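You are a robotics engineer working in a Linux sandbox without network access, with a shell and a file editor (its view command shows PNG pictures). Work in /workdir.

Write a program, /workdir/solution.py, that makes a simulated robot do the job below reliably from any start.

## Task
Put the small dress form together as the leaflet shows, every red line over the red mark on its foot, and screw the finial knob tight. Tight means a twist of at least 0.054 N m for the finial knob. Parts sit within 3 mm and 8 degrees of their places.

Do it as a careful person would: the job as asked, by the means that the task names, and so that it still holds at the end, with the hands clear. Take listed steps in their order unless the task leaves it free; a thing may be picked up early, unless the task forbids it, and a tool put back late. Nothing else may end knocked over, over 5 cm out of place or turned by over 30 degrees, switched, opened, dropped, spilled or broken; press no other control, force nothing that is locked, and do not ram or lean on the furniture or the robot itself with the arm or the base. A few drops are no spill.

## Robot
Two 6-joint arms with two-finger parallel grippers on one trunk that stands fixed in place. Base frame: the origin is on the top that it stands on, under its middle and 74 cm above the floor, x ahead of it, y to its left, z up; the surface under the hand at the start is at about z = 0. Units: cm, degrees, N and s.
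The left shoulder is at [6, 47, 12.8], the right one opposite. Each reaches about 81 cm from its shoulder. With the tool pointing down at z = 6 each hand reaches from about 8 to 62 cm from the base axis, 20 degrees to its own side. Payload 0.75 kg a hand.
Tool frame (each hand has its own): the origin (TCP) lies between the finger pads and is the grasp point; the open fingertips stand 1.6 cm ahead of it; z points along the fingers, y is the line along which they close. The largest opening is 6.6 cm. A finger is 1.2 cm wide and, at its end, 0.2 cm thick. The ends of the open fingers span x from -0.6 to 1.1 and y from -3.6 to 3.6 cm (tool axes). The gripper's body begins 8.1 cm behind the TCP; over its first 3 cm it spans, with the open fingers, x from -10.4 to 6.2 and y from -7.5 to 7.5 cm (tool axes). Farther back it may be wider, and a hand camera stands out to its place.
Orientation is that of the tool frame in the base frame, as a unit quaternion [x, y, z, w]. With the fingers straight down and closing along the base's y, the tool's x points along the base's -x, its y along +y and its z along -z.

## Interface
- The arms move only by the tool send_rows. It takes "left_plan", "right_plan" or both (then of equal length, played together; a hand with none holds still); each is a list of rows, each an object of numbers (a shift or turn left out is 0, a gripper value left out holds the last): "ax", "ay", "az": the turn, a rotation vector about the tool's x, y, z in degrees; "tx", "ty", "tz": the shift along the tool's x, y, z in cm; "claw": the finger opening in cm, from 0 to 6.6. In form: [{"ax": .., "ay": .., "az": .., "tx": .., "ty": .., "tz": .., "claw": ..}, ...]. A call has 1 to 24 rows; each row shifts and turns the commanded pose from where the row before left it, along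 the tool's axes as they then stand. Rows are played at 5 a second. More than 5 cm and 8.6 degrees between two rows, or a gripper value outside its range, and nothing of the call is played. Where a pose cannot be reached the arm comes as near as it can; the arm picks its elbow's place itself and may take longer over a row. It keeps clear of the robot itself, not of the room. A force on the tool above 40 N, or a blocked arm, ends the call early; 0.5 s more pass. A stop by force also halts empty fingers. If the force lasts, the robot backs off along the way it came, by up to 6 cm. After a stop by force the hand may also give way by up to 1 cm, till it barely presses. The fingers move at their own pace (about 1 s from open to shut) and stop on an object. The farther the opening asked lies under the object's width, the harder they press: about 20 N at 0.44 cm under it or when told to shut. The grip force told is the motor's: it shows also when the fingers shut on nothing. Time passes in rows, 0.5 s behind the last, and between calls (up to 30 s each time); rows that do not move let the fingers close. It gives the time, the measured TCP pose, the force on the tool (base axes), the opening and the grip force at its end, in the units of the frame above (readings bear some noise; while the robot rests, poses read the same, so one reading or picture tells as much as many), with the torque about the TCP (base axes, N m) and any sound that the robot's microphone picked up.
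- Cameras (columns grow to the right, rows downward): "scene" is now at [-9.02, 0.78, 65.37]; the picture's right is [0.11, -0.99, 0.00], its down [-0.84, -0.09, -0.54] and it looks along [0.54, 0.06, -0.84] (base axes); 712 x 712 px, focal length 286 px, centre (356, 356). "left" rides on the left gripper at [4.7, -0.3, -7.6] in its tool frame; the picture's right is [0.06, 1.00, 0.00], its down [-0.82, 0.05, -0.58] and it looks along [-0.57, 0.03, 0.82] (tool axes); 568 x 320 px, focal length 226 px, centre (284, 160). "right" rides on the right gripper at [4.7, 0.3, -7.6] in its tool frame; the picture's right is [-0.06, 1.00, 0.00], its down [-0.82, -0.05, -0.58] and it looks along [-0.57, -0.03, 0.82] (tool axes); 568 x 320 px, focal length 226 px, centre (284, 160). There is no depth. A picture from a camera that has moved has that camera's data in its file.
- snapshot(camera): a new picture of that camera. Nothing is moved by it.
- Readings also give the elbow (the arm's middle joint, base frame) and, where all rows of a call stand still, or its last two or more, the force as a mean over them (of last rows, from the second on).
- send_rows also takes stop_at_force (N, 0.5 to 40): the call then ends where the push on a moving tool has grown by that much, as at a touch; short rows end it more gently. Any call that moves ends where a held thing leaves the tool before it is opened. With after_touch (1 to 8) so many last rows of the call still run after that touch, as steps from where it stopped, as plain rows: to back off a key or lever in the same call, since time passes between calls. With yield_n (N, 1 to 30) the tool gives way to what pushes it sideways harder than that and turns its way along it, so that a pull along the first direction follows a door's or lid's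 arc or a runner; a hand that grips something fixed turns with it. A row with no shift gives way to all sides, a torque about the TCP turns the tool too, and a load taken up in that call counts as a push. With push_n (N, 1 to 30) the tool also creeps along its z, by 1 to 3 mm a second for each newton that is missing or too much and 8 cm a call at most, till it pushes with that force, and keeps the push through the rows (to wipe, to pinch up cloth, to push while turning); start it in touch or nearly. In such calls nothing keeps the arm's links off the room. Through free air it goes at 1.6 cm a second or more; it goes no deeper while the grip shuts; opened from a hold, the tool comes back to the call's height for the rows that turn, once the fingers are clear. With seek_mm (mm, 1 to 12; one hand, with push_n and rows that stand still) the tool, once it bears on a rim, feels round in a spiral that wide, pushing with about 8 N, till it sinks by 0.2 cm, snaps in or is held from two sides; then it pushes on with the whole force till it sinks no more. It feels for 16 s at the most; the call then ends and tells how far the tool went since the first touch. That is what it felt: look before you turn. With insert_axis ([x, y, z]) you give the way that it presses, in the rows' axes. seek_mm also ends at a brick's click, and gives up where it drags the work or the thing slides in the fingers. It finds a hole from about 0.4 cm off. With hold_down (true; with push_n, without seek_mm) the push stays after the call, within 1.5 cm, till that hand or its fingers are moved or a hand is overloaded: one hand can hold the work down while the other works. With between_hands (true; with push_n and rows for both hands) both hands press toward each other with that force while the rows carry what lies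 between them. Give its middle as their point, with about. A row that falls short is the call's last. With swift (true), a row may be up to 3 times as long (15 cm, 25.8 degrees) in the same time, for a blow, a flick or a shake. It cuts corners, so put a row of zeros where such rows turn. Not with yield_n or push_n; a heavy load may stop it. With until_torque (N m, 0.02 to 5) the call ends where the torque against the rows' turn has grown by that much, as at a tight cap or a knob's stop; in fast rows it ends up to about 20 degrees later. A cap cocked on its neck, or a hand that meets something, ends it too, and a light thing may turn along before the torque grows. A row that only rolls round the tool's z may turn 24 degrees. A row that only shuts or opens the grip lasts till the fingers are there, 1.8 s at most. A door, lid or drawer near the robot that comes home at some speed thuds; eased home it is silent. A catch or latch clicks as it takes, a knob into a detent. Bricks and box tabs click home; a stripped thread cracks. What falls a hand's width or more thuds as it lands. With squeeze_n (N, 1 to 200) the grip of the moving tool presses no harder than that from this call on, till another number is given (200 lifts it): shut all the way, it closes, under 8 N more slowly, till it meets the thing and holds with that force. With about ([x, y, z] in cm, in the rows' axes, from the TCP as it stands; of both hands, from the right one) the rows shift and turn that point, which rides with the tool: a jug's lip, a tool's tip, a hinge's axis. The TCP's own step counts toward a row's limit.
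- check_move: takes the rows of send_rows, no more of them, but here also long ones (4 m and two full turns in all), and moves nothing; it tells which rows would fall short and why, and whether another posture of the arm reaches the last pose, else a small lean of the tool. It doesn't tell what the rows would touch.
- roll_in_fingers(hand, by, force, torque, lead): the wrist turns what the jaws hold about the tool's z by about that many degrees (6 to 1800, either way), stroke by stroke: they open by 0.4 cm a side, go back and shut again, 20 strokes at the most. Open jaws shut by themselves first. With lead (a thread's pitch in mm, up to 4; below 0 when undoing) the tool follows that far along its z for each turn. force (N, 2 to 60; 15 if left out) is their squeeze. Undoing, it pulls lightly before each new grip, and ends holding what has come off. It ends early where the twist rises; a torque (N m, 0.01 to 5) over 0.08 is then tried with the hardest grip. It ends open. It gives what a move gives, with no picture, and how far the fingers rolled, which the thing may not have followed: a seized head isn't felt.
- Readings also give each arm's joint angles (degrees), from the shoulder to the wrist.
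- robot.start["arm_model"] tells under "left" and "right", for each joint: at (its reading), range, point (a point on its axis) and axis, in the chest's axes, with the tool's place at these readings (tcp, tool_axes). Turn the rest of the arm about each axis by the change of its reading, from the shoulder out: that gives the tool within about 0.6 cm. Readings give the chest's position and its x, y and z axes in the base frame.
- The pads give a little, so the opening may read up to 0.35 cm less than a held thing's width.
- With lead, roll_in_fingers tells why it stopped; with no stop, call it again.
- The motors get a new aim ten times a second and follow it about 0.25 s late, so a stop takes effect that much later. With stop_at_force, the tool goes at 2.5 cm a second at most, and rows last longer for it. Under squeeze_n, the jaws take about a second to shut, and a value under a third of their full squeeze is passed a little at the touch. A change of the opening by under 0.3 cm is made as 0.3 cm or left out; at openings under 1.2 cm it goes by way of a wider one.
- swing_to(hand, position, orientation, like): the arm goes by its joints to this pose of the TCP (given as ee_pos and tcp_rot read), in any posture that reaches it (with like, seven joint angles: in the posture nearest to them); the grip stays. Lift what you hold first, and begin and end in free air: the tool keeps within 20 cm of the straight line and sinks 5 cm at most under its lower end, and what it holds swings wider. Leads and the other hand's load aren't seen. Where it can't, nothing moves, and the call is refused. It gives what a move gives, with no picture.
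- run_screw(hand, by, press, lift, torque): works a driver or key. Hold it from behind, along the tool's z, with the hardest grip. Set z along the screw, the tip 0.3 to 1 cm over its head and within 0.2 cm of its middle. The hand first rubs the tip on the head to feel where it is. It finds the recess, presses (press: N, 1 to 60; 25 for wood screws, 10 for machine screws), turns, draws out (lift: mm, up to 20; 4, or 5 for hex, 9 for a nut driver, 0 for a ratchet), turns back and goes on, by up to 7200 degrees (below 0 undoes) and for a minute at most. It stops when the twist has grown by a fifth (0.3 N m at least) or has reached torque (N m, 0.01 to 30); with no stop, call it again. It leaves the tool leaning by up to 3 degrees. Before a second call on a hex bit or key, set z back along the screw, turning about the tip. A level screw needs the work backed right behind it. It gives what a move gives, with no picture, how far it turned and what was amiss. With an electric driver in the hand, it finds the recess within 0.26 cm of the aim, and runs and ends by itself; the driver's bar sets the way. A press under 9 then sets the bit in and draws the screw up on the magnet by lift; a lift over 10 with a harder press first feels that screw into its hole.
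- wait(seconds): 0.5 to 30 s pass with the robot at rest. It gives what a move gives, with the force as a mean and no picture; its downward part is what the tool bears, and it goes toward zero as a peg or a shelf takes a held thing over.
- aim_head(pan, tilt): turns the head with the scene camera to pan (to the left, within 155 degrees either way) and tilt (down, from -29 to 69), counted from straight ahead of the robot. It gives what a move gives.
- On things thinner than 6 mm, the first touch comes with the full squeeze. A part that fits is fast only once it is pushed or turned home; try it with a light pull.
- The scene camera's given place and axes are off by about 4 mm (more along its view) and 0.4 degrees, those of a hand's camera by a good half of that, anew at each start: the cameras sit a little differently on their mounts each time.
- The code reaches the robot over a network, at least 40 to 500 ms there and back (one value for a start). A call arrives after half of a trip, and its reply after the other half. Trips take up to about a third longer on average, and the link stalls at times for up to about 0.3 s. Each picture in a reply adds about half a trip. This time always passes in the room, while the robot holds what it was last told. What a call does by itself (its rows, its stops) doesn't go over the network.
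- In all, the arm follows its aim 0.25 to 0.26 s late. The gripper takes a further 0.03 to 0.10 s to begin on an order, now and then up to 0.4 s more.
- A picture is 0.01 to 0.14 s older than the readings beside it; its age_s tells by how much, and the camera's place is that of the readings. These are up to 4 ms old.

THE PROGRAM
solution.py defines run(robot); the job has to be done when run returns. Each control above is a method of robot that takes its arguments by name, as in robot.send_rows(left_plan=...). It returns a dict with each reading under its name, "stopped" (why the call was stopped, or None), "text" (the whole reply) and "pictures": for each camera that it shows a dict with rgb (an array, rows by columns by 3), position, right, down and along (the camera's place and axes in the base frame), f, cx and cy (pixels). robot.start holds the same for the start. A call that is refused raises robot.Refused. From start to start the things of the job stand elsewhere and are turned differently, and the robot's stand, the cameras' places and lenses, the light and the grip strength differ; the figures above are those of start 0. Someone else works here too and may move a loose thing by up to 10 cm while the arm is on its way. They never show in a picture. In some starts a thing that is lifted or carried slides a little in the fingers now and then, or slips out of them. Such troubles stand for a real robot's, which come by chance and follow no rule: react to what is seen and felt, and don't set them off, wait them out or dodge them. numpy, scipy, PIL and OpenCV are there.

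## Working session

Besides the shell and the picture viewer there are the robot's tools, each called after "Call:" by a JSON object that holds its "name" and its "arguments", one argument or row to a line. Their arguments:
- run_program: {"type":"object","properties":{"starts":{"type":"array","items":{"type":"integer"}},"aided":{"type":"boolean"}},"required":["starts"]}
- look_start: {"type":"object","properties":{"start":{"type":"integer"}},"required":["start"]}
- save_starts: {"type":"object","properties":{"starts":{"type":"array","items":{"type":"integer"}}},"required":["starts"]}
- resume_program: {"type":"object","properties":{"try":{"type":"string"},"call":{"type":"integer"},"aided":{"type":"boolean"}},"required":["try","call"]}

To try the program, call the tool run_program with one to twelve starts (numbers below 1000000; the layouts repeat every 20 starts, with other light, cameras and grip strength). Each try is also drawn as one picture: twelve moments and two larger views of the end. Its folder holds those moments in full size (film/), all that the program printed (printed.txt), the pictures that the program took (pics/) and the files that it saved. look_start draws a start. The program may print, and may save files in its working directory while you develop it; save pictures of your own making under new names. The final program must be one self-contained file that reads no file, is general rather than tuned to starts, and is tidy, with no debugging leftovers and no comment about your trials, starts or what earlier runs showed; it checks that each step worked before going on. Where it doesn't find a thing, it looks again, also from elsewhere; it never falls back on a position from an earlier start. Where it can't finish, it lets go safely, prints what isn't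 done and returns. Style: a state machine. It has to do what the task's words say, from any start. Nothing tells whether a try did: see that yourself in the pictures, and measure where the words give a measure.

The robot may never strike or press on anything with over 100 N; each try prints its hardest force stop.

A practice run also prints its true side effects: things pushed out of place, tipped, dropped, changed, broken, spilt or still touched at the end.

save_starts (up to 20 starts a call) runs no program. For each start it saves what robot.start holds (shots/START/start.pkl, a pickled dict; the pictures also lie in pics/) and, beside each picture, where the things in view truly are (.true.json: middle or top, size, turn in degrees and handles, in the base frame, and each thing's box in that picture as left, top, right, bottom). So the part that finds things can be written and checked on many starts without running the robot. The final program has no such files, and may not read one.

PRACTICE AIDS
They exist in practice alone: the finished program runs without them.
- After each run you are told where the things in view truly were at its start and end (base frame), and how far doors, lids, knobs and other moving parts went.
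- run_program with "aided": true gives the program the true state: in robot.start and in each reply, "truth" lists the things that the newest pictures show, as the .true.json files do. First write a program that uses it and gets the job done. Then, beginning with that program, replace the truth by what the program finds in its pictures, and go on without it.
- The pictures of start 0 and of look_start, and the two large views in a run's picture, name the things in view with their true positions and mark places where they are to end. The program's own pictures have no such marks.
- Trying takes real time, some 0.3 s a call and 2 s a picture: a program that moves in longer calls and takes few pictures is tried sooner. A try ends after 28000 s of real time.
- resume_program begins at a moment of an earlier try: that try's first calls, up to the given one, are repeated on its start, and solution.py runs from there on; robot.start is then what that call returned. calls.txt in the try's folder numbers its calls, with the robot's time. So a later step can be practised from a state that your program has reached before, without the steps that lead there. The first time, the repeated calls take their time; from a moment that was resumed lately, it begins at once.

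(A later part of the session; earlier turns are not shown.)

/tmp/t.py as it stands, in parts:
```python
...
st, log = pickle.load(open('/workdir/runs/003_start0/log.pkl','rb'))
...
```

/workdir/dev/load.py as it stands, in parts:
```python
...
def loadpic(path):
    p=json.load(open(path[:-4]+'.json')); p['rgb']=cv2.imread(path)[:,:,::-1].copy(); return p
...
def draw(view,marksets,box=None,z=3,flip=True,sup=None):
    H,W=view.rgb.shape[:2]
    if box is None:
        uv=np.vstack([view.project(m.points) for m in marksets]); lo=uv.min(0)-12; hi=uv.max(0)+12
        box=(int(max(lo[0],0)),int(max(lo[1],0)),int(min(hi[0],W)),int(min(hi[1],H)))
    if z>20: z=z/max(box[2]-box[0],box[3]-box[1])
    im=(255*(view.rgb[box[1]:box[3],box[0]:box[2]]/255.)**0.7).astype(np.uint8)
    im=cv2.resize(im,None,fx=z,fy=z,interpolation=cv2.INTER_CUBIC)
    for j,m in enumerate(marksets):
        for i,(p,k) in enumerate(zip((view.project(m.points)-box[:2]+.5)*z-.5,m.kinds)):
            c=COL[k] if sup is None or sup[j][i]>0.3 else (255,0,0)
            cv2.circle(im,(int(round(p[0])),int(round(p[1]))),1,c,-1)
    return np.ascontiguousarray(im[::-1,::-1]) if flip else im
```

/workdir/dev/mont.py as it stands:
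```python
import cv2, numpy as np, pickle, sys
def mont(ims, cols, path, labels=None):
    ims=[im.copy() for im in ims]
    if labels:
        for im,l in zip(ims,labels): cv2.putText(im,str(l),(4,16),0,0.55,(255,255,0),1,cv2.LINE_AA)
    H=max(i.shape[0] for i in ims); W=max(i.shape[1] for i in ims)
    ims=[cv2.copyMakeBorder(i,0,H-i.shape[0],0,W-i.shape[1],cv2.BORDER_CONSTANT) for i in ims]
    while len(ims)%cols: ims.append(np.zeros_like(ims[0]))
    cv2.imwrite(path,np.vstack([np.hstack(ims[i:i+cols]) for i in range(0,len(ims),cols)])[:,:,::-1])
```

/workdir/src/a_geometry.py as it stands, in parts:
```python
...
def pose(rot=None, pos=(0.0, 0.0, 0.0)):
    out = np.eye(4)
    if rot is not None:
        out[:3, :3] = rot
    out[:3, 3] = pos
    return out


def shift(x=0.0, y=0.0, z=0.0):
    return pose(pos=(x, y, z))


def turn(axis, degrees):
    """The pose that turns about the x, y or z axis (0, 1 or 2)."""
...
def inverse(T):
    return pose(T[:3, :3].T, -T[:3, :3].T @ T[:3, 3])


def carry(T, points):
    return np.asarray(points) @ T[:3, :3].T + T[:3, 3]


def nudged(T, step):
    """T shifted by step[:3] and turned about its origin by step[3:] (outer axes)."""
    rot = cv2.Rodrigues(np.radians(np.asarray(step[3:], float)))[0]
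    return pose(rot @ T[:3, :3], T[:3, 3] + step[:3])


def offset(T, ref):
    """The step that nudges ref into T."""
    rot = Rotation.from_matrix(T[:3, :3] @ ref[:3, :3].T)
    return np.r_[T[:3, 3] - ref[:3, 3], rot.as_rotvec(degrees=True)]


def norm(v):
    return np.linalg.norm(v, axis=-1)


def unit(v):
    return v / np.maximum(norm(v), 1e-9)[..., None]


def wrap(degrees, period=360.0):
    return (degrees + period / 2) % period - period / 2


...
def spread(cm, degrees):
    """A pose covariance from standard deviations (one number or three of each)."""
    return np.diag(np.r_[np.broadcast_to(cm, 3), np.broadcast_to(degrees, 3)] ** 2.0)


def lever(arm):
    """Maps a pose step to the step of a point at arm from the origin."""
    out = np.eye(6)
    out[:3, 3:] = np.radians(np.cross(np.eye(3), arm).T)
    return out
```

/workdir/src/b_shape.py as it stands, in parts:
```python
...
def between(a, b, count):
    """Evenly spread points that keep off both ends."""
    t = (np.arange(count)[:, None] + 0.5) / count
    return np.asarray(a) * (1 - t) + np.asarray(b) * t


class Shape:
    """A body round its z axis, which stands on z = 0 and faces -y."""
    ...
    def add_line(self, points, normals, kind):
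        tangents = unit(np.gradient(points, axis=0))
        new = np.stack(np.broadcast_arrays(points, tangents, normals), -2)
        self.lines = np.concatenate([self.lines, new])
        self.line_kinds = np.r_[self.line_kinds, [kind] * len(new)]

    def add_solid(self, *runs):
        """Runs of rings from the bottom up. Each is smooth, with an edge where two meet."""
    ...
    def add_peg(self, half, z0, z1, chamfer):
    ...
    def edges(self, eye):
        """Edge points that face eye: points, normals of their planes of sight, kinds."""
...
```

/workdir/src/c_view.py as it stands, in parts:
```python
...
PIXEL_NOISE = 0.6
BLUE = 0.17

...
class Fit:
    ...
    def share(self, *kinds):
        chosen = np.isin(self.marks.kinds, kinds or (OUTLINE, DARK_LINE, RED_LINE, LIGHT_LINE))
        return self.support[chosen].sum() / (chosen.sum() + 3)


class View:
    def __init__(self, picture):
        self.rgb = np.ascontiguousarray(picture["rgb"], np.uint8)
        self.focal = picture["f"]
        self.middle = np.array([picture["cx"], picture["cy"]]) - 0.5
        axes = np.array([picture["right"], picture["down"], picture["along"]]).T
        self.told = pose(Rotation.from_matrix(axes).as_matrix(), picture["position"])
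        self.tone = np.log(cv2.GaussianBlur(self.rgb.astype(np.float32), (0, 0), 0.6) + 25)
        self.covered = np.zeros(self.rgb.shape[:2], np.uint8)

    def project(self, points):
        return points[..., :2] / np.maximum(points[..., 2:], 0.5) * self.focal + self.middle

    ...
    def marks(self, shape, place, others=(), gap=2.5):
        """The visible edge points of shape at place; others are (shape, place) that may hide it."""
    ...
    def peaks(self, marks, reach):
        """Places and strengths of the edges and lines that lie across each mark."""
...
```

```bash
cd /workdir && python - <<'E'
import re
s=open('src/c_view.py').read()
s=s.replace('''class View:
    def __init__(self, picture):
        self.rgb = np.ascontiguousarray(picture["rgb"], np.uint8)
''','''def colour_gains(rgb):
    """Gains that give the work board the same colour in every camera."""
    smooth = cv2.blur(rgb.astype(np.float32), (5, 5)) + 1
    ratio = smooth[..., 2] / smooth[..., 0]
    board = (ratio > 1.2) & (smooth[..., 2] > 50)
    if board.mean() < 0.005:
        return np.ones(3, np.float32)
    return (BOARD_COLOUR / np.median(smooth[board], axis=0)).astype(np.float32)


class View:
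    def __init__(self, picture, gains):
        self.rgb = cv2.GaussianBlur(picture["rgb"].astype(np.float32) * gains, (0, 0), 0.6)
''').replace("self.tone = np.log(cv2.GaussianBlur(self.rgb.astype(np.float32), (0, 0), 0.6) + 25)","self.tone = np.log(self.rgb + 25)").replace("BLUE = 0.17","BOARD_COLOUR = np.array([62.0, 80.0, 96.0])\nBLUE = 0.17  # the least blueness of the board")
open('src/c_view.py','w').write(s)
s=open('dev/load.py').read()
s=s.replace("(view.rgb[box[1]:box[3],box[0]:box[2]]/255.)**0.7","np.clip(view.rgb[box[1]:box[3],box[0]:box[2]]/255.,0,1)**0.7")
open('dev/load.py','w').write(s)
E
cat > dev/mkdata.py <<'E'
exec(open('/workdir/dev/load.py').read())
def board_shape():
    s=Shape(0.9)
    for u in range(-39,37,5): s.add_line(between((u,-15,.9),(u,15,.9),45),UP*0,LIGHT_LINE)
    for v in range(-15,16,5): s.add_line(between((-39,v,.9),(39,v,.9),117),UP*0,LIGHT_LINE)
    return s
B=board_shape()
def short(n): return {'dress form foot':'foot','turned column':'column','hem cage':'cage','finial knob':'knob','dress form work board':'board','dress form leaflet':'leaflet'}.get(n,n.split()[0])
def tpose(t):
    return shift(t['centre'][0],t['centre'][1],t['foot_top_z'][0])@turn(2,t['yaw'])
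data=[]
for run,start in (('004_start0',0),('006_start19',19),('007_start19',19)):
    tr={}
    for f in glob.glob(f'/workdir/shots/{start}/pics/*scene*.true.json'):
        j=json.load(open(f))
        for t in (j if isinstance(j,list) else j['things']): tr[short(t['name'])]=t
    Tb=tpose(tr['board'])
    gains={c:colour_gains(loadpic(f'/workdir/runs/{run}/pics/000_{c}.png')['rgb']) for c in ('left','right')}
    for f in sorted(glob.glob(f'/workdir/runs/{run}/pics/*.png')):
        n,c=os.path.basename(f)[:-4].split('_')
        if c=='scene': continue
        p=loadpic(f); v=View(p,gains[c]); t0=time.time()
        rel=inverse(v.told)@Tb
        L=lever(rel[:3,3]-[0,0,-10]); cov=L@spread(0.6,2.5)@L.T
        fit=v.fit(B,rel,cov)
        if fit is None: print(run,n,c,None); continue
        cam=Tb@inverse(fit.pose)
        print(run,n,c,len(fit.support),round(fit.support.sum()),round(fit.share(),2),offset(cam,v.told),round(time.time()-t0,2))
        data.append(dict(run=run,n=int(n),c=c,pic=p,gains=gains[c],cam=cam,good=fit.support.sum(),start=start,truth={k:tpose(t) for k,t in tr.items()}))
pickle.dump(data,open('/workdir/dev/data.pkl','wb'))
E
python dev/mkdata.py 2>&1 | awk 'NR%3==0' | head -90
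```

```text
004_start0 008 right 815 411 0.5 [ 0.46 -0.73  1.03  0.07  3.67 -1.06] 0.05
004_start0 024 right 1057 300 0.28 [ 0.39 -0.4   0.83 -0.32  3.41 -2.  ] 0.06
004_start0 036 right 583 201 0.34 [ 0.49 -0.7   0.67  1.02  3.78 -0.81] 0.03
004_start0 048 right 769 179 0.23 [ 0.18 -0.6   0.34 -0.04  2.97 -2.41] 0.04
004_start0 063 right 723 295 0.41 [ 0.36 -0.2   0.98  0.57  3.44 -1.85] 0.05
004_start0 080 right 1044 224 0.21 [ 0.26 -0.44  0.57  0.04  2.76 -3.29] 0.06
004_start0 094 right 503 200 0.4 [ 0.55 -0.49  0.55  1.59  3.42 -0.95] 0.03
004_start0 108 right 896 326 0.36 [ 0.14 -0.52  0.77  1.25  3.44 -1.54] 0.05
004_start0 125 right 427 216 0.5 [ 0.28 -0.28  0.54  0.58  3.06 -2.61] 0.03
004_start0 138 right 884 180 0.2 [ 0.22 -0.51  0.44  2.21  3.06 -1.14] 0.05
004_start0 152 right 407 149 0.36 [ 0.41 -0.53  0.3   0.63  1.87 -3.97] 0.03
004_start0 167 right 558 164 0.29 [ 0.29 -0.62  0.33  0.79  3.43 -2.19] 0.03
004_start0 181 right 1196 197 0.16 [-0.13 -0.41  0.41  0.79  3.29 -2.49] 0.06
004_start0 194 right 862 130 0.15 [ 0.54 -0.17  0.47  3.13  1.58 -1.58] 0.04
004_start0 207 right 293 140 0.47 [ 0.25 -0.39  0.65  1.03  3.16 -2.42] 0.02
004_start0 223 right 438 162 0.37 [-0.02 -0.2   0.58  0.43  2.73 -3.16] 0.03
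004_start0 236 right 832 154 0.18 [ 0.46 -0.46  0.45  1.9   3.05 -1.49] 0.04
004_start0 248 right 1052 225 0.21 [ 0.03 -0.29  0.41  2.29  2.89 -1.61] 0.05
004_start0 261 right 418 113 0.27 [ 0.47 -0.59  1.01  0.08  3.64 -1.28] 0.03
004_start0 274 right 673 93 0.14 [ 0.28  0.17  0.42 -0.19  2.32 -1.99] 0.04
004_start0 289 left 743 243 0.33 [-0.09  0.25 -0.24  1.53  0.41 -0.13] 0.05
004_start0 304 left 718 188 0.26 [-0.06 -0.14 -0.19  1.12  0.81 -1.04] 0.04
004_start0 317 left 627 184 0.29 [ 0.7   0.4  -0.11  1.59 -0.28  0.62] 0.04
004_start0 330 left 867 347 0.4 [ 0.29  0.05 -0.21  1.61 -0.19 -0.28] 0.05
004_start0 345 left 246 110 0.44 [-0.18  0.35 -0.09  1.4   0.51 -0.94] 0.02
004_start0 358 left 1067 315 0.29 [ 0.81  0.05 -0.13  1.32 -0.86  0.39] 0.07
004_start0 370 left 732 136 0.18 [-0.01 -0.2  -0.27  1.72 -0.31 -0.9 ] 0.04
004_start0 383 left 878 300 0.34 [-0.05 -0.01 -0.25  1.41  0.87 -0.26] 0.06
004_start0 398 left 813 171 0.21 [ 0.01 -0.36 -0.14  0.74  1.11 -1.11] 0.04
004_start0 410 left 353 148 0.41 [ 0.68  0.41 -0.1   1.68  0.15  0.49] 0.02
004_start0 423 left 123 69 0.55 [ 0.45 -0.25 -0.16  1.38  1.4  -0.28] 0.01
004_start0 438 left 1002 168 0.17 [-0.11 -0.38 -0.03  0.59  1.36 -1.02] 0.05
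004_start0 450 left 63 44 0.67 [ 0.6   0.43 -0.1   1.09  0.21  0.03] 0.01
004_start0 463 left 787 148 0.19 [ 0.17 -0.76  0.05 -0.34  0.77 -1.63] 0.04
004_start0 476 left 187 126 0.66 [ 0.44  0.49 -0.28  0.49  1.49 -0.48] 0.01
004_start0 490 left 372 145 0.39 [ 0.48 -0.23 -0.18  1.07  1.28 -0.47] 0.03
004_start0 502 left 155 88 0.56 [ 0.98  0.27  0.16  1.55 -0.8   0.5 ] 0.01
004_start0 513 left None
004_start0 519 left None
006_start19 007 left 964 236 0.24 [ 0.47 -0.13 -0.19 -0.35 -0.27 -4.22] 0.05
006_start19 015 left 953 157 0.16 [ 0.46 -0.18 -0.18 -0.3  -0.25 -4.13] 0.06
006_start19 025 right 888 191 0.21 [-0.38  0.23  0.12 -0.63  1.38 -3.92] 0.05
006_start19 032 right 873 256 0.29 [-0.44  0.22  0.05 -0.6   1.23 -3.9 ] 0.05
006_start19 041 left 685 113 0.16 [ 0.41 -0.18  0.12  0.28 -3.18 -2.75] 0.03
006_start19 045 right 962 406 0.42 [-0.15  0.04 -0.04 -0.13  1.31 -3.7 ] 0.06
006_start19 051 left 685 111 0.16 [ 0.43 -0.15  0.14  0.26 -3.13 -2.79] 0.03
006_start19 057 right 670 337 0.5 [ 0.46  0.05 -0.04  0.29  1.43 -3.72] 0.04
006_start19 070 left 627 134 0.21 [ 0.42 -0.1   0.13  0.07 -3.09 -2.91] 0.04
006_start19 081 left 626 130 0.21 [ 0.4  -0.12  0.13  0.09 -3.08 -2.9 ] 0.04
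006_start19 099 right 1031 101 0.1 [-0.69 -0.99  0.62  3.14 -5.63 -0.79] 0.05
006_start19 113 right 288 164 0.56 [ 0.08 -0.03  0.09 -0.84  1.84 -3.07] 0.02
006_start19 127 right 255 140 0.54 [ 0.37  0.13 -0.15  2.11  0.45 -4.06] 0.02
006_start19 141 right 926 176 0.19 [-0.08 -0.18  0.12  0.36  2.08 -2.86] 0.05
006_start19 156 right 822 155 0.19 [ 0.01  0.22  0.2   1.32  2.07 -3.08] 0.04
006_start19 169 right 164 134 0.8 [ 0.26  0.06 -0.09  1.21 -0.43 -4.26] 0.01
006_start19 182 right 870 187 0.21 [ 0.05  0.16  0.18  2.27  1.36 -3.2 ] 0.04
006_start19 196 right 590 122 0.21 [ 0.47  0.23 -0.2   1.83  1.12 -4.08] 0.04
006_start19 209 right 837 249 0.3 [ 0.05 -0.29  0.13 -0.36  2.04 -2.58] 0.05
007_start19 008 left 818 166 0.2 [-0.   -0.48  0.05 -1.94 -1.76 -3.2 ] 0.05
007_start19 022 left 559 64 0.11 [ 0.76  1.31  0.05 -5.07 -1.2  -2.07] 0.04
007_start19 037 left 418 185 0.44 [-0.08 -0.39  0.02 -2.16 -1.4  -3.29] 0.03
007_start19 051 left 949 185 0.19 [ 0.4   0.25  0.2   2.39 -1.46 -2.87] 0.06
007_start19 066 left 885 193 0.22 [ 0.11 -0.49  0.02 -1.57 -2.02 -3.31] 0.05
007_start19 080 left 568 103 0.18 [ 0.39  0.32  0.17  2.71 -0.7  -3.  ] 0.03
007_start19 095 left 979 192 0.2 [ 0.42 -0.47  0.04 -0.6  -2.49 -3.4 ] 0.05
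007_start19 109 left 212 90 0.42 [ 0.32  0.23  0.13  2.92  0.34 -2.68] 0.02
007_start19 123 left 952 172 0.18 [ 0.53 -0.43  0.01 -0.01 -2.53 -3.4 ] 0.05
007_start19 137 left 133 40 0.29 [ 0.46  0.48 -0.01  2.63  0.83 -3.12] 0.01
```

```bash
cd /workdir && cat > src/d_kinematics.py <<'E'
# ----------------------------------------------------------------------------
# Arm kinematics. Joints: waist, shoulder, elbow, forearm roll, wrist pitch, wrist roll
# ----------------------------------------------------------------------------

SIDES = ("left", "right")
SHOULDERS = {"left": np.array([6.0, 47.0, 12.8]), "right": np.array([6.0, -47.0, 12.8])}
UPPER_ARM, FOREARM, HAND = 30.594, 30.0, 19.97
JOINT_AXES = (2, 1, 1, 2, 1, 2)
LINKS = (0.0, UPPER_ARM, FOREARM, 0.0, 0.0, HAND)
# Narrower than the joints' ranges: the arm stays bent and the wrist off its singularity.
JOINT_MIN = np.array([-150.0, -45.0, 24.0, -150.0, 12.0, -168.0])
JOINT_MAX = np.array([150.0, 77.0, 155.0, 150.0, 120.0, 168.0])


def turns(axis, degrees):
    """A stack of turns about one axis."""
    c, s = np.cos(np.radians(degrees)), np.sin(np.radians(degrees))
    i, j = (axis + 1) % 3, (axis + 2) % 3
    out = np.zeros(np.shape(degrees) + (4, 4))
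    out[..., axis, axis] = out[..., 3, 3] = 1
    out[..., i, i], out[..., i, j], out[..., j, i], out[..., j, j] = c, -s, s, c
    return out


def link_frames(side, joints):
    """The frame at the far end of each link; the last is the tool's. Takes stacks, too."""
    frames, frame = [], shift(*SHOULDERS[side])
    for k, (axis, length) in enumerate(zip(JOINT_AXES, LINKS)):
        frame = frame @ turns(axis, joints[..., k]) @ shift(z=length)
        frames.append(frame)
    return frames


def tool_at(side, joints):
    return link_frames(side, joints)[-1]


def joints_for(side, tool):
    """Joint angles, elbow up, for tool poses. Out of reach the arm is stretched."""
    wrist = tool[..., :3, 3] - HAND * tool[..., :3, 2] - SHOULDERS[side]
    span = norm(wrist)
    waist = np.degrees(np.arctan2(wrist[..., 1], wrist[..., 0]))
    lean = np.degrees(np.arctan2(norm(wrist[..., :2]), wrist[..., 2]))

    def corner(near, far):
        return np.degrees(np.arccos(np.clip((near ** 2 + span ** 2 - far ** 2) / (2 * near * span), -1, 1)))

    shoulder, forearm = lean - corner(UPPER_ARM, FOREARM), lean + corner(FOREARM, UPPER_ARM)
    rest = turns(1, -forearm) @ turns(2, -waist) @ tool
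    return np.stack([waist, shoulder, forearm - shoulder,
                     np.degrees(np.arctan2(rest[..., 1, 2], rest[..., 0, 2])),
                     np.degrees(np.arccos(np.clip(rest[..., 2, 2], -1, 1))),
                     np.degrees(np.arctan2(rest[..., 2, 1], -rest[..., 2, 0]))], -1)


def joint_margin(joints):
    return np.minimum(joints - JOINT_MIN, JOINT_MAX - joints).min(-1)


def jacobian(side, joints):
    """Maps joint steps to the tool's pose step."""
    frames = link_frames(side, joints)
    pivots = [SHOULDERS[side]] + [frame[:3, 3] for frame in frames[:-1]]
    axes = np.array([frame[:3, axis] for frame, axis in zip(frames, JOINT_AXES)])
    return np.r_[np.radians(np.cross(axes, frames[-1][:3, 3] - pivots)).T, axes.T]


def pointing(azimuth, tilt):
    """A tool that leans from straight down toward azimuth, its camera trailing."""
    return turn(2, azimuth) @ turn(1, 180 - tilt)
E
cat > src/e_belief.py <<'E'
# ----------------------------------------------------------------------------
# One Kalman filter over the arms' calibration, the cameras and all things
# ----------------------------------------------------------------------------

JOINT_PLAY = np.array([0.05, 0.07, 0.07, 0.35, 0.15, 0.2])
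FIT_FLOOR = spread(0.015, 0.15)


def axes_of(T):
    return np.kron(np.eye(2), T[:3, :3])


class Belief:
    """Named frames, each relative to the base or to a parent frame.

    The frames "left" and "right" are the tools. They follow from the joint readings,
    the arm's stand, the joints' constant errors and their play.
    """

    def __init__(self):
        self.slots, self.values, self.parents, self.joints = {}, {}, {}, {}
        self.covariance = np.zeros((0, 0))
        for side in SIDES:
            self.reset(side + " stand", shift(*SHOULDERS[side]), spread(0.5, 0.7))
            self.reset(side + " errors", np.zeros(6), 2.0 ** 2 * np.eye(6))
            self.reset(side + " play", np.zeros(6), np.diag(JOINT_PLAY ** 2))

    def reset(self, name, value, covariance, parent=None):
        if name not in self.slots:
            self.slots[name] = slice(len(self.covariance), len(self.covariance) + 6)
            self.covariance = np.pad(self.covariance, (0, 6))
        slot = self.slots[name]
        self.covariance[slot] = self.covariance[:, slot] = 0
        self.covariance[slot, slot] = covariance
        self.values[name], self.parents[name] = value, parent

    def loosen(self, name, covariance):
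        self.covariance[self.slots[name], self.slots[name]] += covariance

    def attach(self, name, parent):
        """Lets a frame ride on another parent from now on, where it is."""
        self.values[name], rows = self.relation(name, parent)
        change = np.eye(len(self.covariance))
        change[self.slots[name]] = rows
        self.covariance = change @ self.covariance @ change.T
        self.parents[name] = parent

    def read_joints(self, side, joints):
        """Takes a reading. The farther the arm has gone, the less is known of its play."""
        kept = np.exp(-abs(joints - self.joints.get(side, joints)).sum() / 20)
        slot = self.slots[side + " play"]
        self.covariance[slot] *= kept
        self.covariance[:, slot] *= kept
        self.covariance[slot, slot] += (1 - kept ** 2) * np.diag(JOINT_PLAY ** 2)
        self.values[side + " play"] *= kept
        self.joints[side] = joints

    def stand(self, side):
        return self.values[side + " stand"] @ shift(*-SHOULDERS[side])

    def errors(self, side):
        return self.values[side + " errors"] + self.values[side + " play"]

    def locate(self, name):
        """A frame's pose in the base frame, and how it changes with the state."""
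        rows = np.zeros((6, len(self.covariance)))
        if name is None:
            return np.eye(4), rows
        if name in SIDES:
            stand, joints = self.stand(name), self.joints[name] + self.errors(name)
            place = stand @ tool_at(name, joints)
            rows[:, self.slots[name + " stand"]] = lever(place[:3, 3] - carry(stand, SHOULDERS[name]))
            for part in (" errors", " play"):
                rows[:, self.slots[name + part]] = axes_of(stand) @ jacobian(name, joints)
            return place, rows
        base, base_rows = self.locate(self.parents[name])
        place = base @ self.values[name]
        rows[:, self.slots[name]] = axes_of(base)
        return place, rows + lever(place[:3, 3] - base[:3, 3]) @ base_rows

    def relation(self, name, reference):
        place, rows = self.locate(name)
        base, base_rows = self.locate(reference)
        rows = rows - lever(place[:3, 3] - base[:3, 3]) @ base_rows
        return inverse(base) @ place, axes_of(base).T @ rows

    def place(self, name, reference=None):
        return self.relation(name, reference)[0]

    def expect(self, name, reference):
        """A frame's pose relative to another, with its covariance."""
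        place, rows = self.relation(name, reference)
        return place, rows @ self.covariance @ rows.T

    def absorb(self, name, camera, fit, floor=FIT_FLOOR):
        """Takes in what a camera has measured of a frame."""
        expected, rows = self.relation(name, camera)
        soften = np.linalg.inv(np.eye(6) + fit.information @ floor)
        information = soften @ fit.information
        pull = soften @ (fit.pull + fit.information @ offset(fit.pose, expected))
        shared = self.covariance @ rows.T
        gain = shared @ np.linalg.inv(np.eye(6) + information @ rows @ shared)
        self.covariance -= gain @ information @ shared.T
        self.covariance = (self.covariance + self.covariance.T) / 2
        step = gain @ pull
        for other, slot in self.slots.items():
            value = self.values[other]
            self.values[other] = nudged(value, step[slot]) if value.ndim == 2 else value + step[slot]
E
cat > dev/mkdata.py <<'E'
exec(open('/workdir/dev/load.py').read())
def board_shape():
    s=Shape(0.9)
    for u in range(-39,37,5): s.add_line(between((u,-15,.9),(u,15,.9),45),UP,LIGHT_LINE)
    for v in range(-15,16,5): s.add_line(between((-39,v,.9),(39,v,.9),117),UP,LIGHT_LINE)
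    return s
B=board_shape()
def short(n): return {'dress form foot':'foot','turned column':'column','hem cage':'cage','finial knob':'knob','dress form work board':'board','dress form leaflet':'leaflet'}.get(n,n.split()[0])
def tpose(t):
    return shift(t['centre'][0],t['centre'][1],t['foot_top_z'][0])@turn(2,t['yaw'])
data=[]
for run,start in (('004_start0',0),('006_start19',19),('007_start19',19)):
    tr={}
    for f in glob.glob(f'/workdir/shots/{start}/pics/*scene*.true.json'):
        j=json.load(open(f))
        for t in (j if isinstance(j,list) else j['things']): tr[short(t['name'])]=t
    st=pickle.load(open(f'/workdir/shots/{start}/start.pkl','rb'))
    Tb=tpose(tr['board'])
    gains={c:colour_gains(loadpic(f'/workdir/runs/{run}/pics/000_{c}.png')['rgb']) for c in ('left','right')}
    bel=Belief(); bel.reset('board',Tb,spread(1e-3,1e-3)); mount={}
    for c in SIDES:
        mount[c]=inverse(pose(Rotation.from_quat(st[c+'_tcp_rot']).as_matrix(),st[c+'_ee_pos']))@View(st['pictures'][c],gains[c]).told
        bel.reset(c+' camera',mount[c],spread(.2,.3),c)
    for f in sorted(glob.glob(f'/workdir/runs/{run}/pics/*.png')):
        n,c=os.path.basename(f)[:-4].split('_')
        if c=='scene': continue
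        p=loadpic(f); v=View(p,gains[c]); t0=time.time()
        q=joints_for(c,v.told@inverse(mount[c])); bel.read_joints(c,q)
        cam0=bel.place(c+' camera')
        rel,cov=bel.expect('board',c+' camera')
        fit=v.fit(B,rel,cov)
        ok=fit is not None and fit.support.sum()>25
        if ok: bel.absorb('board',c+' camera',fit,spread(.005,.02))
        cam=bel.place(c+' camera')
        print(run,n,c,(len(fit.support),round(fit.support.sum()),round(fit.share(),2)) if fit else None,offset(cam,cam0),round(time.time()-t0,2))
        data.append(dict(run=run,n=int(n),c=c,pic=p,gains=gains[c],cam=cam,good=fit.support.sum() if ok else 0,start=start,truth={k:tpose(t) for k,t in tr.items()}))
    for k,v in bel.values.items(): print(k, v if v.ndim==1 else offset(v,np.eye(4)))
pickle.dump(data,open('/workdir/dev/data.pkl','wb'))
E
python dev/mkdata.py 2>&1 | awk 'NR%5==0 || !/start/ || / 00[0-9] /' | cut -c1-130 | head -120
```

```text
004_start0 000 left (919, 357, np.float64(0.39)) [ 0.52  0.08 -0.32  1.81  0.3  -0.07] 0.09
004_start0 000 right (844, 328, np.float64(0.39)) [ 0.12 -0.52  0.92  1.12  3.38 -0.81] 0.05
004_start0 008 right (815, 412, np.float64(0.5)) [ 0.03 -0.23  0.06  0.12  0.31 -0.11] 0.03
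004_start0 019 right (222, 138, np.float64(0.61)) [ 0.02 -0.    0.    0.01  0.04 -0.04] 0.01
004_start0 040 right (215, 158, np.float64(0.73)) [-0.    0.01 -0.03  0.03  0.12 -0.06] 0.01
004_start0 063 right (725, 296, np.float64(0.41)) [-0.01  0.02  0.02  0.01  0.08 -0.  ] 0.02
004_start0 089 right (524, 164, np.float64(0.31)) [ 0.02  0.02  0.02  0.1  -0.03 -0.06] 0.02
004_start0 113 right (474, 280, np.float64(0.59)) [-0.02  0.02  0.04  0.03  0.1   0.03] 0.02
004_start0 138 right (580, 162, np.float64(0.28)) [ 0.01  0.01  0.01  0.03 -0.03 -0.01] 0.02
004_start0 161 right (452, 231, np.float64(0.51)) [-0.02  0.   -0.02  0.    0.09 -0.03] 0.02
004_start0 185 right (493, 153, np.float64(0.31)) [ 0.01 -0.    0.01  0.01 -0.04 -0.04] 0.02
004_start0 207 right (294, 139, np.float64(0.47)) [ 0.03 -0.   -0.01  0.02  0.01  0.04] 0.01
004_start0 231 right (753, 251, np.float64(0.33)) [ 0.02  0.01  0.    0.02 -0.02  0.01] 0.02
004_start0 253 right (541, 168, np.float64(0.31)) [ 0.01  0.01  0.02  0.   -0.01 -0.09] 0.02
004_start0 274 right (263, 95, np.float64(0.36)) [ 0.   -0.01  0.02  0.   -0.05  0.04] 0.01
004_start0 300 left (580, 175, np.float64(0.3)) [-0.09 -0.16  0.07  0.16  0.1  -0.26] 0.02
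004_start0 321 left (378, 126, np.float64(0.33)) [ 0.03 -0.01  0.02  0.   -0.08 -0.02] 0.02
004_start0 345 left (246, 109, np.float64(0.44)) [-0.    0.01  0.04 -0.02  0.    0.03] 0.01
004_start0 366 left (607, 201, np.float64(0.33)) [ 0.02 -0.02  0.   -0.02 -0.01 -0.01] 0.02
004_start0 388 left (378, 173, np.float64(0.45)) [-0.05 -0.04  0.06  0.01  0.1   0.01] 0.02
004_start0 410 left (352, 147, np.float64(0.42)) [-0.03  0.    0.03 -0.01  0.12  0.13] 0.02
004_start0 432 left (165, 98, np.float64(0.58)) [-0.07 -0.03  0.05 -0.12  0.19 -0.  ] 0.01
004_start0 454 left (152, 91, np.float64(0.59)) [-0.06 -0.03 -0.   -0.06  0.16  0.03] 0.01
004_start0 476 left (188, 124, np.float64(0.65)) [-0.05 -0.01  0.01 -0.18  0.15 -0.08] 0.01
004_start0 498 left (166, 114, np.float64(0.68)) [-0.03  0.02  0.04 -0.11  0.14  0.07] 0.01
004_start0 515 left None [0. 0. 0. 0. 0. 0.] 0.0
left stand [ 6.59 47.09 12.81  0.21  0.21 -0.1 ]
left errors [-0.3  -0.24  0.04  0.74  1.53 -0.32]
left play [-0.  0.  0. -0. -0.  0.]
right stand [  6.39 -47.12  12.77   0.07   0.84  -0.06]
right errors [-0.82 -0.64 -0.44  2.66  2.02  0.18]
right play [-0.01  0.01  0.   -0.05  0.05  0.02]
board [ 36.1   4.1   0.    0.   -0.  -92. ]
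left camera [  4.48  -0.51  -7.29 -28.19 -26.56  83.56]
right camera [  4.8    0.33  -7.84 -27.02 -28.52  90.25]
006_start19 000 left (754, 300, np.float64(0.4)) [ 0.35  0.33 -0.13 -0.2  -0.31 -4.15] 0.06
006_start19 000 right (874, 419, np.float64(0.48)) [-0.09  0.24  0.1   0.38  1.47 -3.06] 0.06
006_start19 007 left (963, 236, np.float64(0.24)) [-0.19 -0.05 -0.16 -0.02  0.02  0.04] 0.04
006_start19 010 left (964, 180, np.float64(0.19)) [ 0.01 -0.01  0.02  0.01  0.04  0.  ] 0.03
006_start19 025 right (889, 191, np.float64(0.21)) [ 0.01  0.    0.01 -0.01  0.02 -0.01] 0.03
006_start19 038 right (887, 371, np.float64(0.42)) [ 0.04  0.14  0.03 -0.05  0.13 -0.02] 0.03
006_start19 047 left (568, 106, np.float64(0.19)) [-0.   -0.    0.01  0.01  0.    0.01] 0.02
006_start19 057 right (671, 336, np.float64(0.5)) [-0.02 -0.04  0.    0.04  0.01 -0.03] 0.02
006_start19 077 left (497, 132, np.float64(0.26)) [ 0.    0.    0.   -0.    0.01 -0.01] 0.02
006_start19 104 right (464, 180, np.float64(0.39)) [-0.01 -0.01  0.02 -0.02  0.   -0.03] 0.02
006_start19 127 right (223, 121, np.float64(0.54)) [-0.   -0.01 -0.02 -0.03 -0.02  0.01] 0.01
006_start19 150 right (468, 276, np.float64(0.59)) [ 0.01 -0.02  0.01 -0.01  0.01 -0.03] 0.02
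006_start19 174 right (116, 88, np.float64(0.74)) [ 0.   -0.01  0.01 -0.    0.01 -0.06] 0.01
006_start19 196 right (235, 88, np.float64(0.37)) [ 0.01 -0.01 -0.01 -0.04 -0.01 -0.04] 0.01
left stand [ 6.31 47.21 12.68  0.13  0.06 -0.03]
left errors [-0.37 -0.27  0.    0.19 -0.13  3.65]
left play [ 0.03 -0.03  0.01 -0.04  0.08  0.03]
right stand [  5.85 -46.75  12.73   0.05  -0.27  -0.13]
right errors [-0.79  0.37 -0.44  1.5   0.84  2.47]
right play [ 0.01 -0.01 -0.03 -0.02  0.05 -0.01]
board [ 32.9  -0.5   0.   -0.    0.  -92. ]
left camera [  4.43  -0.26  -7.48 -27.97 -26.54  83.66]
right camera [  4.82   0.21  -7.49 -26.57 -28.37  90.22]
007_start19 000 left (754, 300, np.float64(0.4)) [ 0.35  0.33 -0.13 -0.2  -0.31 -4.15] 0.05
007_start19 000 right (874, 419, np.float64(0.48)) [-0.09  0.24  0.1   0.38  1.47 -3.06] 0.06
007_start19 008 left (515, 151, np.float64(0.29)) [-0.49 -0.19  0.21  0.04  0.24 -0.17] 0.02
007_start19 032 left (891, 331, np.float64(0.37)) [ 0.01 -0.05 -0.04 -0.03  0.02  0.02] 0.03
007_start19 056 left (829, 273, np.float64(0.33)) [-0.   -0.    0.03 -0.04  0.02  0.02] 0.03
007_start19 080 left (315, 88, np.float64(0.28)) [ 0.    0.01  0.   -0.01 -0.01  0.03] 0.01
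007_start19 104 left (364, 115, np.float64(0.31)) [-0.02 -0.   -0.01 -0.02  0.06  0.02] 0.01
007_start19 127 left (134, 86, np.float64(0.63)) [ 0.   -0.02  0.02 -0.04 -0.04 -0.04] 0.01
left stand [ 6.36 47.23 12.75  0.07  0.18 -0.06]
left errors [-0.47 -0.37  0.12  0.23 -0.22  3.6 ]
left play [ 0.05 -0.01  0.02 -0.06 -0.01 -0.08]
right stand [  5.86 -46.87  12.85   0.     0.01  -0.07]
right errors [-0.6   0.05  0.09  1.37  0.48  2.63]
right play [-0.    0.    0.    0.04  0.    0.03]
board [ 32.9  -0.5  -0.    0.   -0.  -92. ]
left camera [  4.45  -0.26  -7.38 -28.04 -26.5   83.68]
right camera [  4.8    0.22  -7.55 -26.79 -28.41  90.23]
```

```bash
cd /workdir && cat > dev/shapefit.py <<'E'
exec(open('/workdir/dev/load.py').read())
from scipy.spatial import cKDTree
DATA=pickle.load(open('/workdir/dev/data.pkl','rb'))
def views_of(name,maxd=22,exclude=lambda d:False):
    out=[]
    for d in DATA:
        if d['good']<40 or exclude(d): continue
        v=View(d['pic'],d['gains']); T=d['truth'][name]
        # crude own-finger mask: dark and in the lower part
        c=carry(inverse(d['cam']),T[:3,3]+[0,0,2])
        if c[2]<4 or norm(c)>maxd: continue
        uv=v.project(c)
        if not(190<uv[0]<380 and 10<uv[1]<170): continue
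        for poly in ([(0,130),(208,96),(213,122),(135,320),(0,320)],[(568,150),(357,104),(353,132),(440,320),(568,320)]):
            P=np.array(poly)
            if d['c']=='right': P=np.c_[568-P[:,0],P[:,1]]
            cv2.fillPoly(v.covered,[P],1); cv2.polylines(v.covered,[P],True,1,9)
        out.append((d,v))
    return out
def flat(P,free):
    return np.concatenate([np.atleast_1d(P[k]).astype(float).ravel() for k in free])
def unflat(P,free,x):
    Q=dict(P); i=0
    for k in free:
        a=np.asarray(P[k],float); n=a.size; Q[k]=x[i:i+n].reshape(a.shape) if a.ndim else float(x[i]); i+=n
    return Q
def shapefit(name,make,P,free,V,iters=6,sig=None,poses=None,w0=3.0):
    runs=sorted({d['run'] for d,v in V})
    base={r:[d for d,v in V if d['run']==r][0]['truth'][name] for r in runs}
    x=np.r_[flat(P,free),np.zeros(3*len(runs)) if poses is None else poses]; n=len(x)-3*len(runs); x0=x.copy()
    sg=np.r_[np.concatenate([np.full(np.size(P[k]),(sig or {}).get(k,0.3)) for k in free]),np.tile([.5,.5,5],len(runs))]
    def place(x,d):
        p=x[n+3*runs.index(d['run']):][:3]
        return inverse(d['cam'])@shift(p[0],p[1],0)@base[d['run']]@turn(2,p[2])
    for it,w in enumerate(np.geomspace(w0,0.8,iters)):
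        S=make(unflat(P,free,x[:n])); TG=[]
        for d,v in V:
            m=v.marks(S,place(x,d),gap=2); pl,st=v.peaks(m,2.5*w)
            ww=st*np.exp(-.5*(pl/w)**2); k=ww.argmax(1); i=np.arange(len(k))
            TG.append((m,v.project(m.points)+pl[i,k][:,None]*m.across,ww[i,k]))
        def res(x,S=None):
            S=S or make(unflat(P,free,x[:n])); out=[]
            for (d,v),(m,tg,ww) in zip(V,TG):
                T=place(x,d); p,pl,kinds=S.edges(inverse(T)[:3,3]); p=carry(T,p); pl=pl@T[:3,:3].T
                j=cKDTree(np.c_[p,kinds*5]).query(np.c_[m.points,m.kinds*5])[1]
                out.append(((tg-v.project(p[j]))*unit(pl[j,:2])).sum(1))
            return np.concatenate(out)
        r=res(x,S); W=np.concatenate([t[2] for t in TG]); J=[]
        for i in range(len(x)):
            h=sg[i]*0.01; y=x.copy(); y[i]+=h; dr=res(y,S if i>=n else None)-r
            dr[abs(dr)>0.6]=0; J.append(dr/h)
        J=np.array(J).T
        H=(J.T*W)@J/4+np.diag(1/sg**2)*(1+3); x=x-np.linalg.solve(H,(J.T*W)@r/4+(x-x0)/sg**2)
        print(name,it,'rms',round(float(np.sqrt((W*r*r).sum()/W.sum())),3),'support',round(float(W.mean()),3),flush=True)
    Q=unflat(P,free,x[:n]); S=make(Q); ims=[]
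    for d,v in V:
        m=v.marks(S,place(x,d)); pl,st=v.peaks(m,2); sup=(st*np.exp(-.5*(pl/.8)**2)).max(1)
        ims.append(draw(v,[m],z=330,sup=[sup]))
    sel=np.unique(np.linspace(0,len(ims)-1,12).astype(int))
    mont([ims[i] for i in sel],4,f'/workdir/pics/fit_{name}.png',[V[i][0]['run'][:3]+' '+str(V[i][0]['n']) for i in sel])
    print({k:np.round(v,2).tolist() for k,v in Q.items()},'poses',x[n:])
    return Q,x[n:]
def torso_r(th,z,P):
    a,bf,bb=[PchipInterpolator(P['z']*P['h'],P[k])(z) for k in ('a','bf','bb')]
    b=np.where(np.sin(th)<0,bf,bb); n=P['n']
    r=(abs(np.cos(th)/a)**n+abs(np.sin(th)/b)**n)**(-1/n)
    if 'bump' in P:
        amp=PchipInterpolator(P['z']*P['h'],P['bump'])(z)
        off=abs(wrap(np.degrees(th)+90))
        r=r+amp*(np.exp(-((off-P['b0'])/P['bs'])**2)+np.exp(-((off+P['b0'])/P['bs'])**2))
    return r
def surf(th,z,P):
    r=torso_r(th,z,P); return np.stack([r*np.cos(th),r*np.sin(th),z+0*th],-1)
def section(P):
    s=Shape(P['top']+0.1)
    Z=np.linspace(0,P['h'],19)[:,None]
    s.add_solid(surf(ANGLES[None]+0*Z,Z+0*ANGLES,P))
    s.add_peg(P['half'],P['h'],P['top'],P['ch'])
    z=np.linspace(0.15,P['h']*P.get('lt',1)-0.15,14)
    zs=np.linspace(0,P['h'],len(P['sf']))
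    sf=PchipInterpolator(zs,P['sf'])(z); sb=PchipInterpolator(zs,P['sb'])(z)
    for th,kind in ((-90+0*z,RED_LINE),(0*z,DARK_LINE),(180+0*z,DARK_LINE),(-90+sf,DARK_LINE),(-90-sf,DARK_LINE),(90+sb,DARK_LINE),(90-sb,DARK_LINE)):
        th=np.radians(th); p=surf(th,z,P); n=unit(np.cross(surf(th+.01,z,P)-p,surf(th,z+.01,P)-p))
        s.add_line(p+n*0.02,n,kind)
    return s
E
cat > /tmp/f1.py <<'E'
exec(open('/workdir/dev/shapefit.py').read())
A=np.array
com=dict(half=0.6,ch=0.12,n=2.1)
Ps={'hip':dict(z=A([0,.33,.67,1]),h=4.2,top=5.2,a=A([4.2,4.3,4.2,3.95]),bf=A([2.6,2.7,2.65,2.55]),bb=A([2.7,2.8,2.7,2.55]),sf=A([36.,36]),sb=A([36.,36]),**com),
'waist':dict(z=A([0,.33,.67,1]),h=3.6,top=4.6,a=A([3.95,3.6,3.2,2.9]),bf=A([2.55,2.4,2.2,2.0]),bb=A([2.55,2.4,2.2,2.0]),sf=A([36.,36]),sb=A([36.,36]),**com)}
for name in sys.argv[1:]:
    V=views_of(name); print(len(V))
    Q,po=shapefit(name,section,Ps[name],['h','top','a','bf','bb','n','half','ch','sf','sb'],V,iters=8,sig=dict(sf=10,sb=10,half=.1,ch=.05),w0=4)
    pickle.dump((Q,po),open(f'/workdir/dev/P_{name}.pkl','wb'))
E
export OMP_NUM_THREADS=1 OPENBLAS_NUM_THREADS=1; (python /tmp/f1.py hip > /tmp/o1 2>&1 & python /tmp/f1.py waist > /tmp/o2 2>&1; wait); cat /tmp/o1 /tmp/o2
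```

```text
16
hip 0 rms 1.879 support 0.813
hip 1 rms 0.876 support 0.904
hip 2 rms 0.571 support 0.915
hip 3 rms 0.487 support 0.908
hip 4 rms 0.45 support 0.894
hip 5 rms 0.413 support 0.875
hip 6 rms 0.377 support 0.852
hip 7 rms 0.342 support 0.821
{'z': [0.0, 0.33, 0.67, 1.0], 'h': 4.01, 'top': 5.05, 'a': [4.14, 4.32, 4.21, 3.97], 'bf': [2.54, 2.66, 2.59, 2.47], 'bb': [2.75, 2.93, 2.86, 2.67], 'sf': [43.19, 42.95], 'sb': [40.53, 40.46], 'half': 0.6, 'ch': 0.01, 'n': 2.0} poses [ 0.09  0.14 -0.2  -0.16  0.13 -0.47]
16
waist 0 rms 1.857 support 0.793
waist 1 rms 0.75 support 0.883
waist 2 rms 0.567 support 0.884
waist 3 rms 0.532 support 0.872
waist 4 rms 0.5 support 0.856
waist 5 rms 0.465 support 0.834
waist 6 rms 0.429 support 0.804
waist 7 rms 0.391 support 0.767
{'z': [0.0, 0.33, 0.67, 1.0], 'h': 3.41, 'top': 4.45, 'a': [3.98, 3.7, 3.22, 2.97], 'bf': [2.45, 2.38, 2.19, 2.07], 'bb': [2.65, 2.51, 2.13, 1.97], 'sf': [42.99, 39.16], 'sb': [40.45, 41.15], 'half': 0.6, 'ch': 0.01, 'n': 1.99} poses [ 0.03 -0.14 -0.53  0.12  0.03 -0.35]
```

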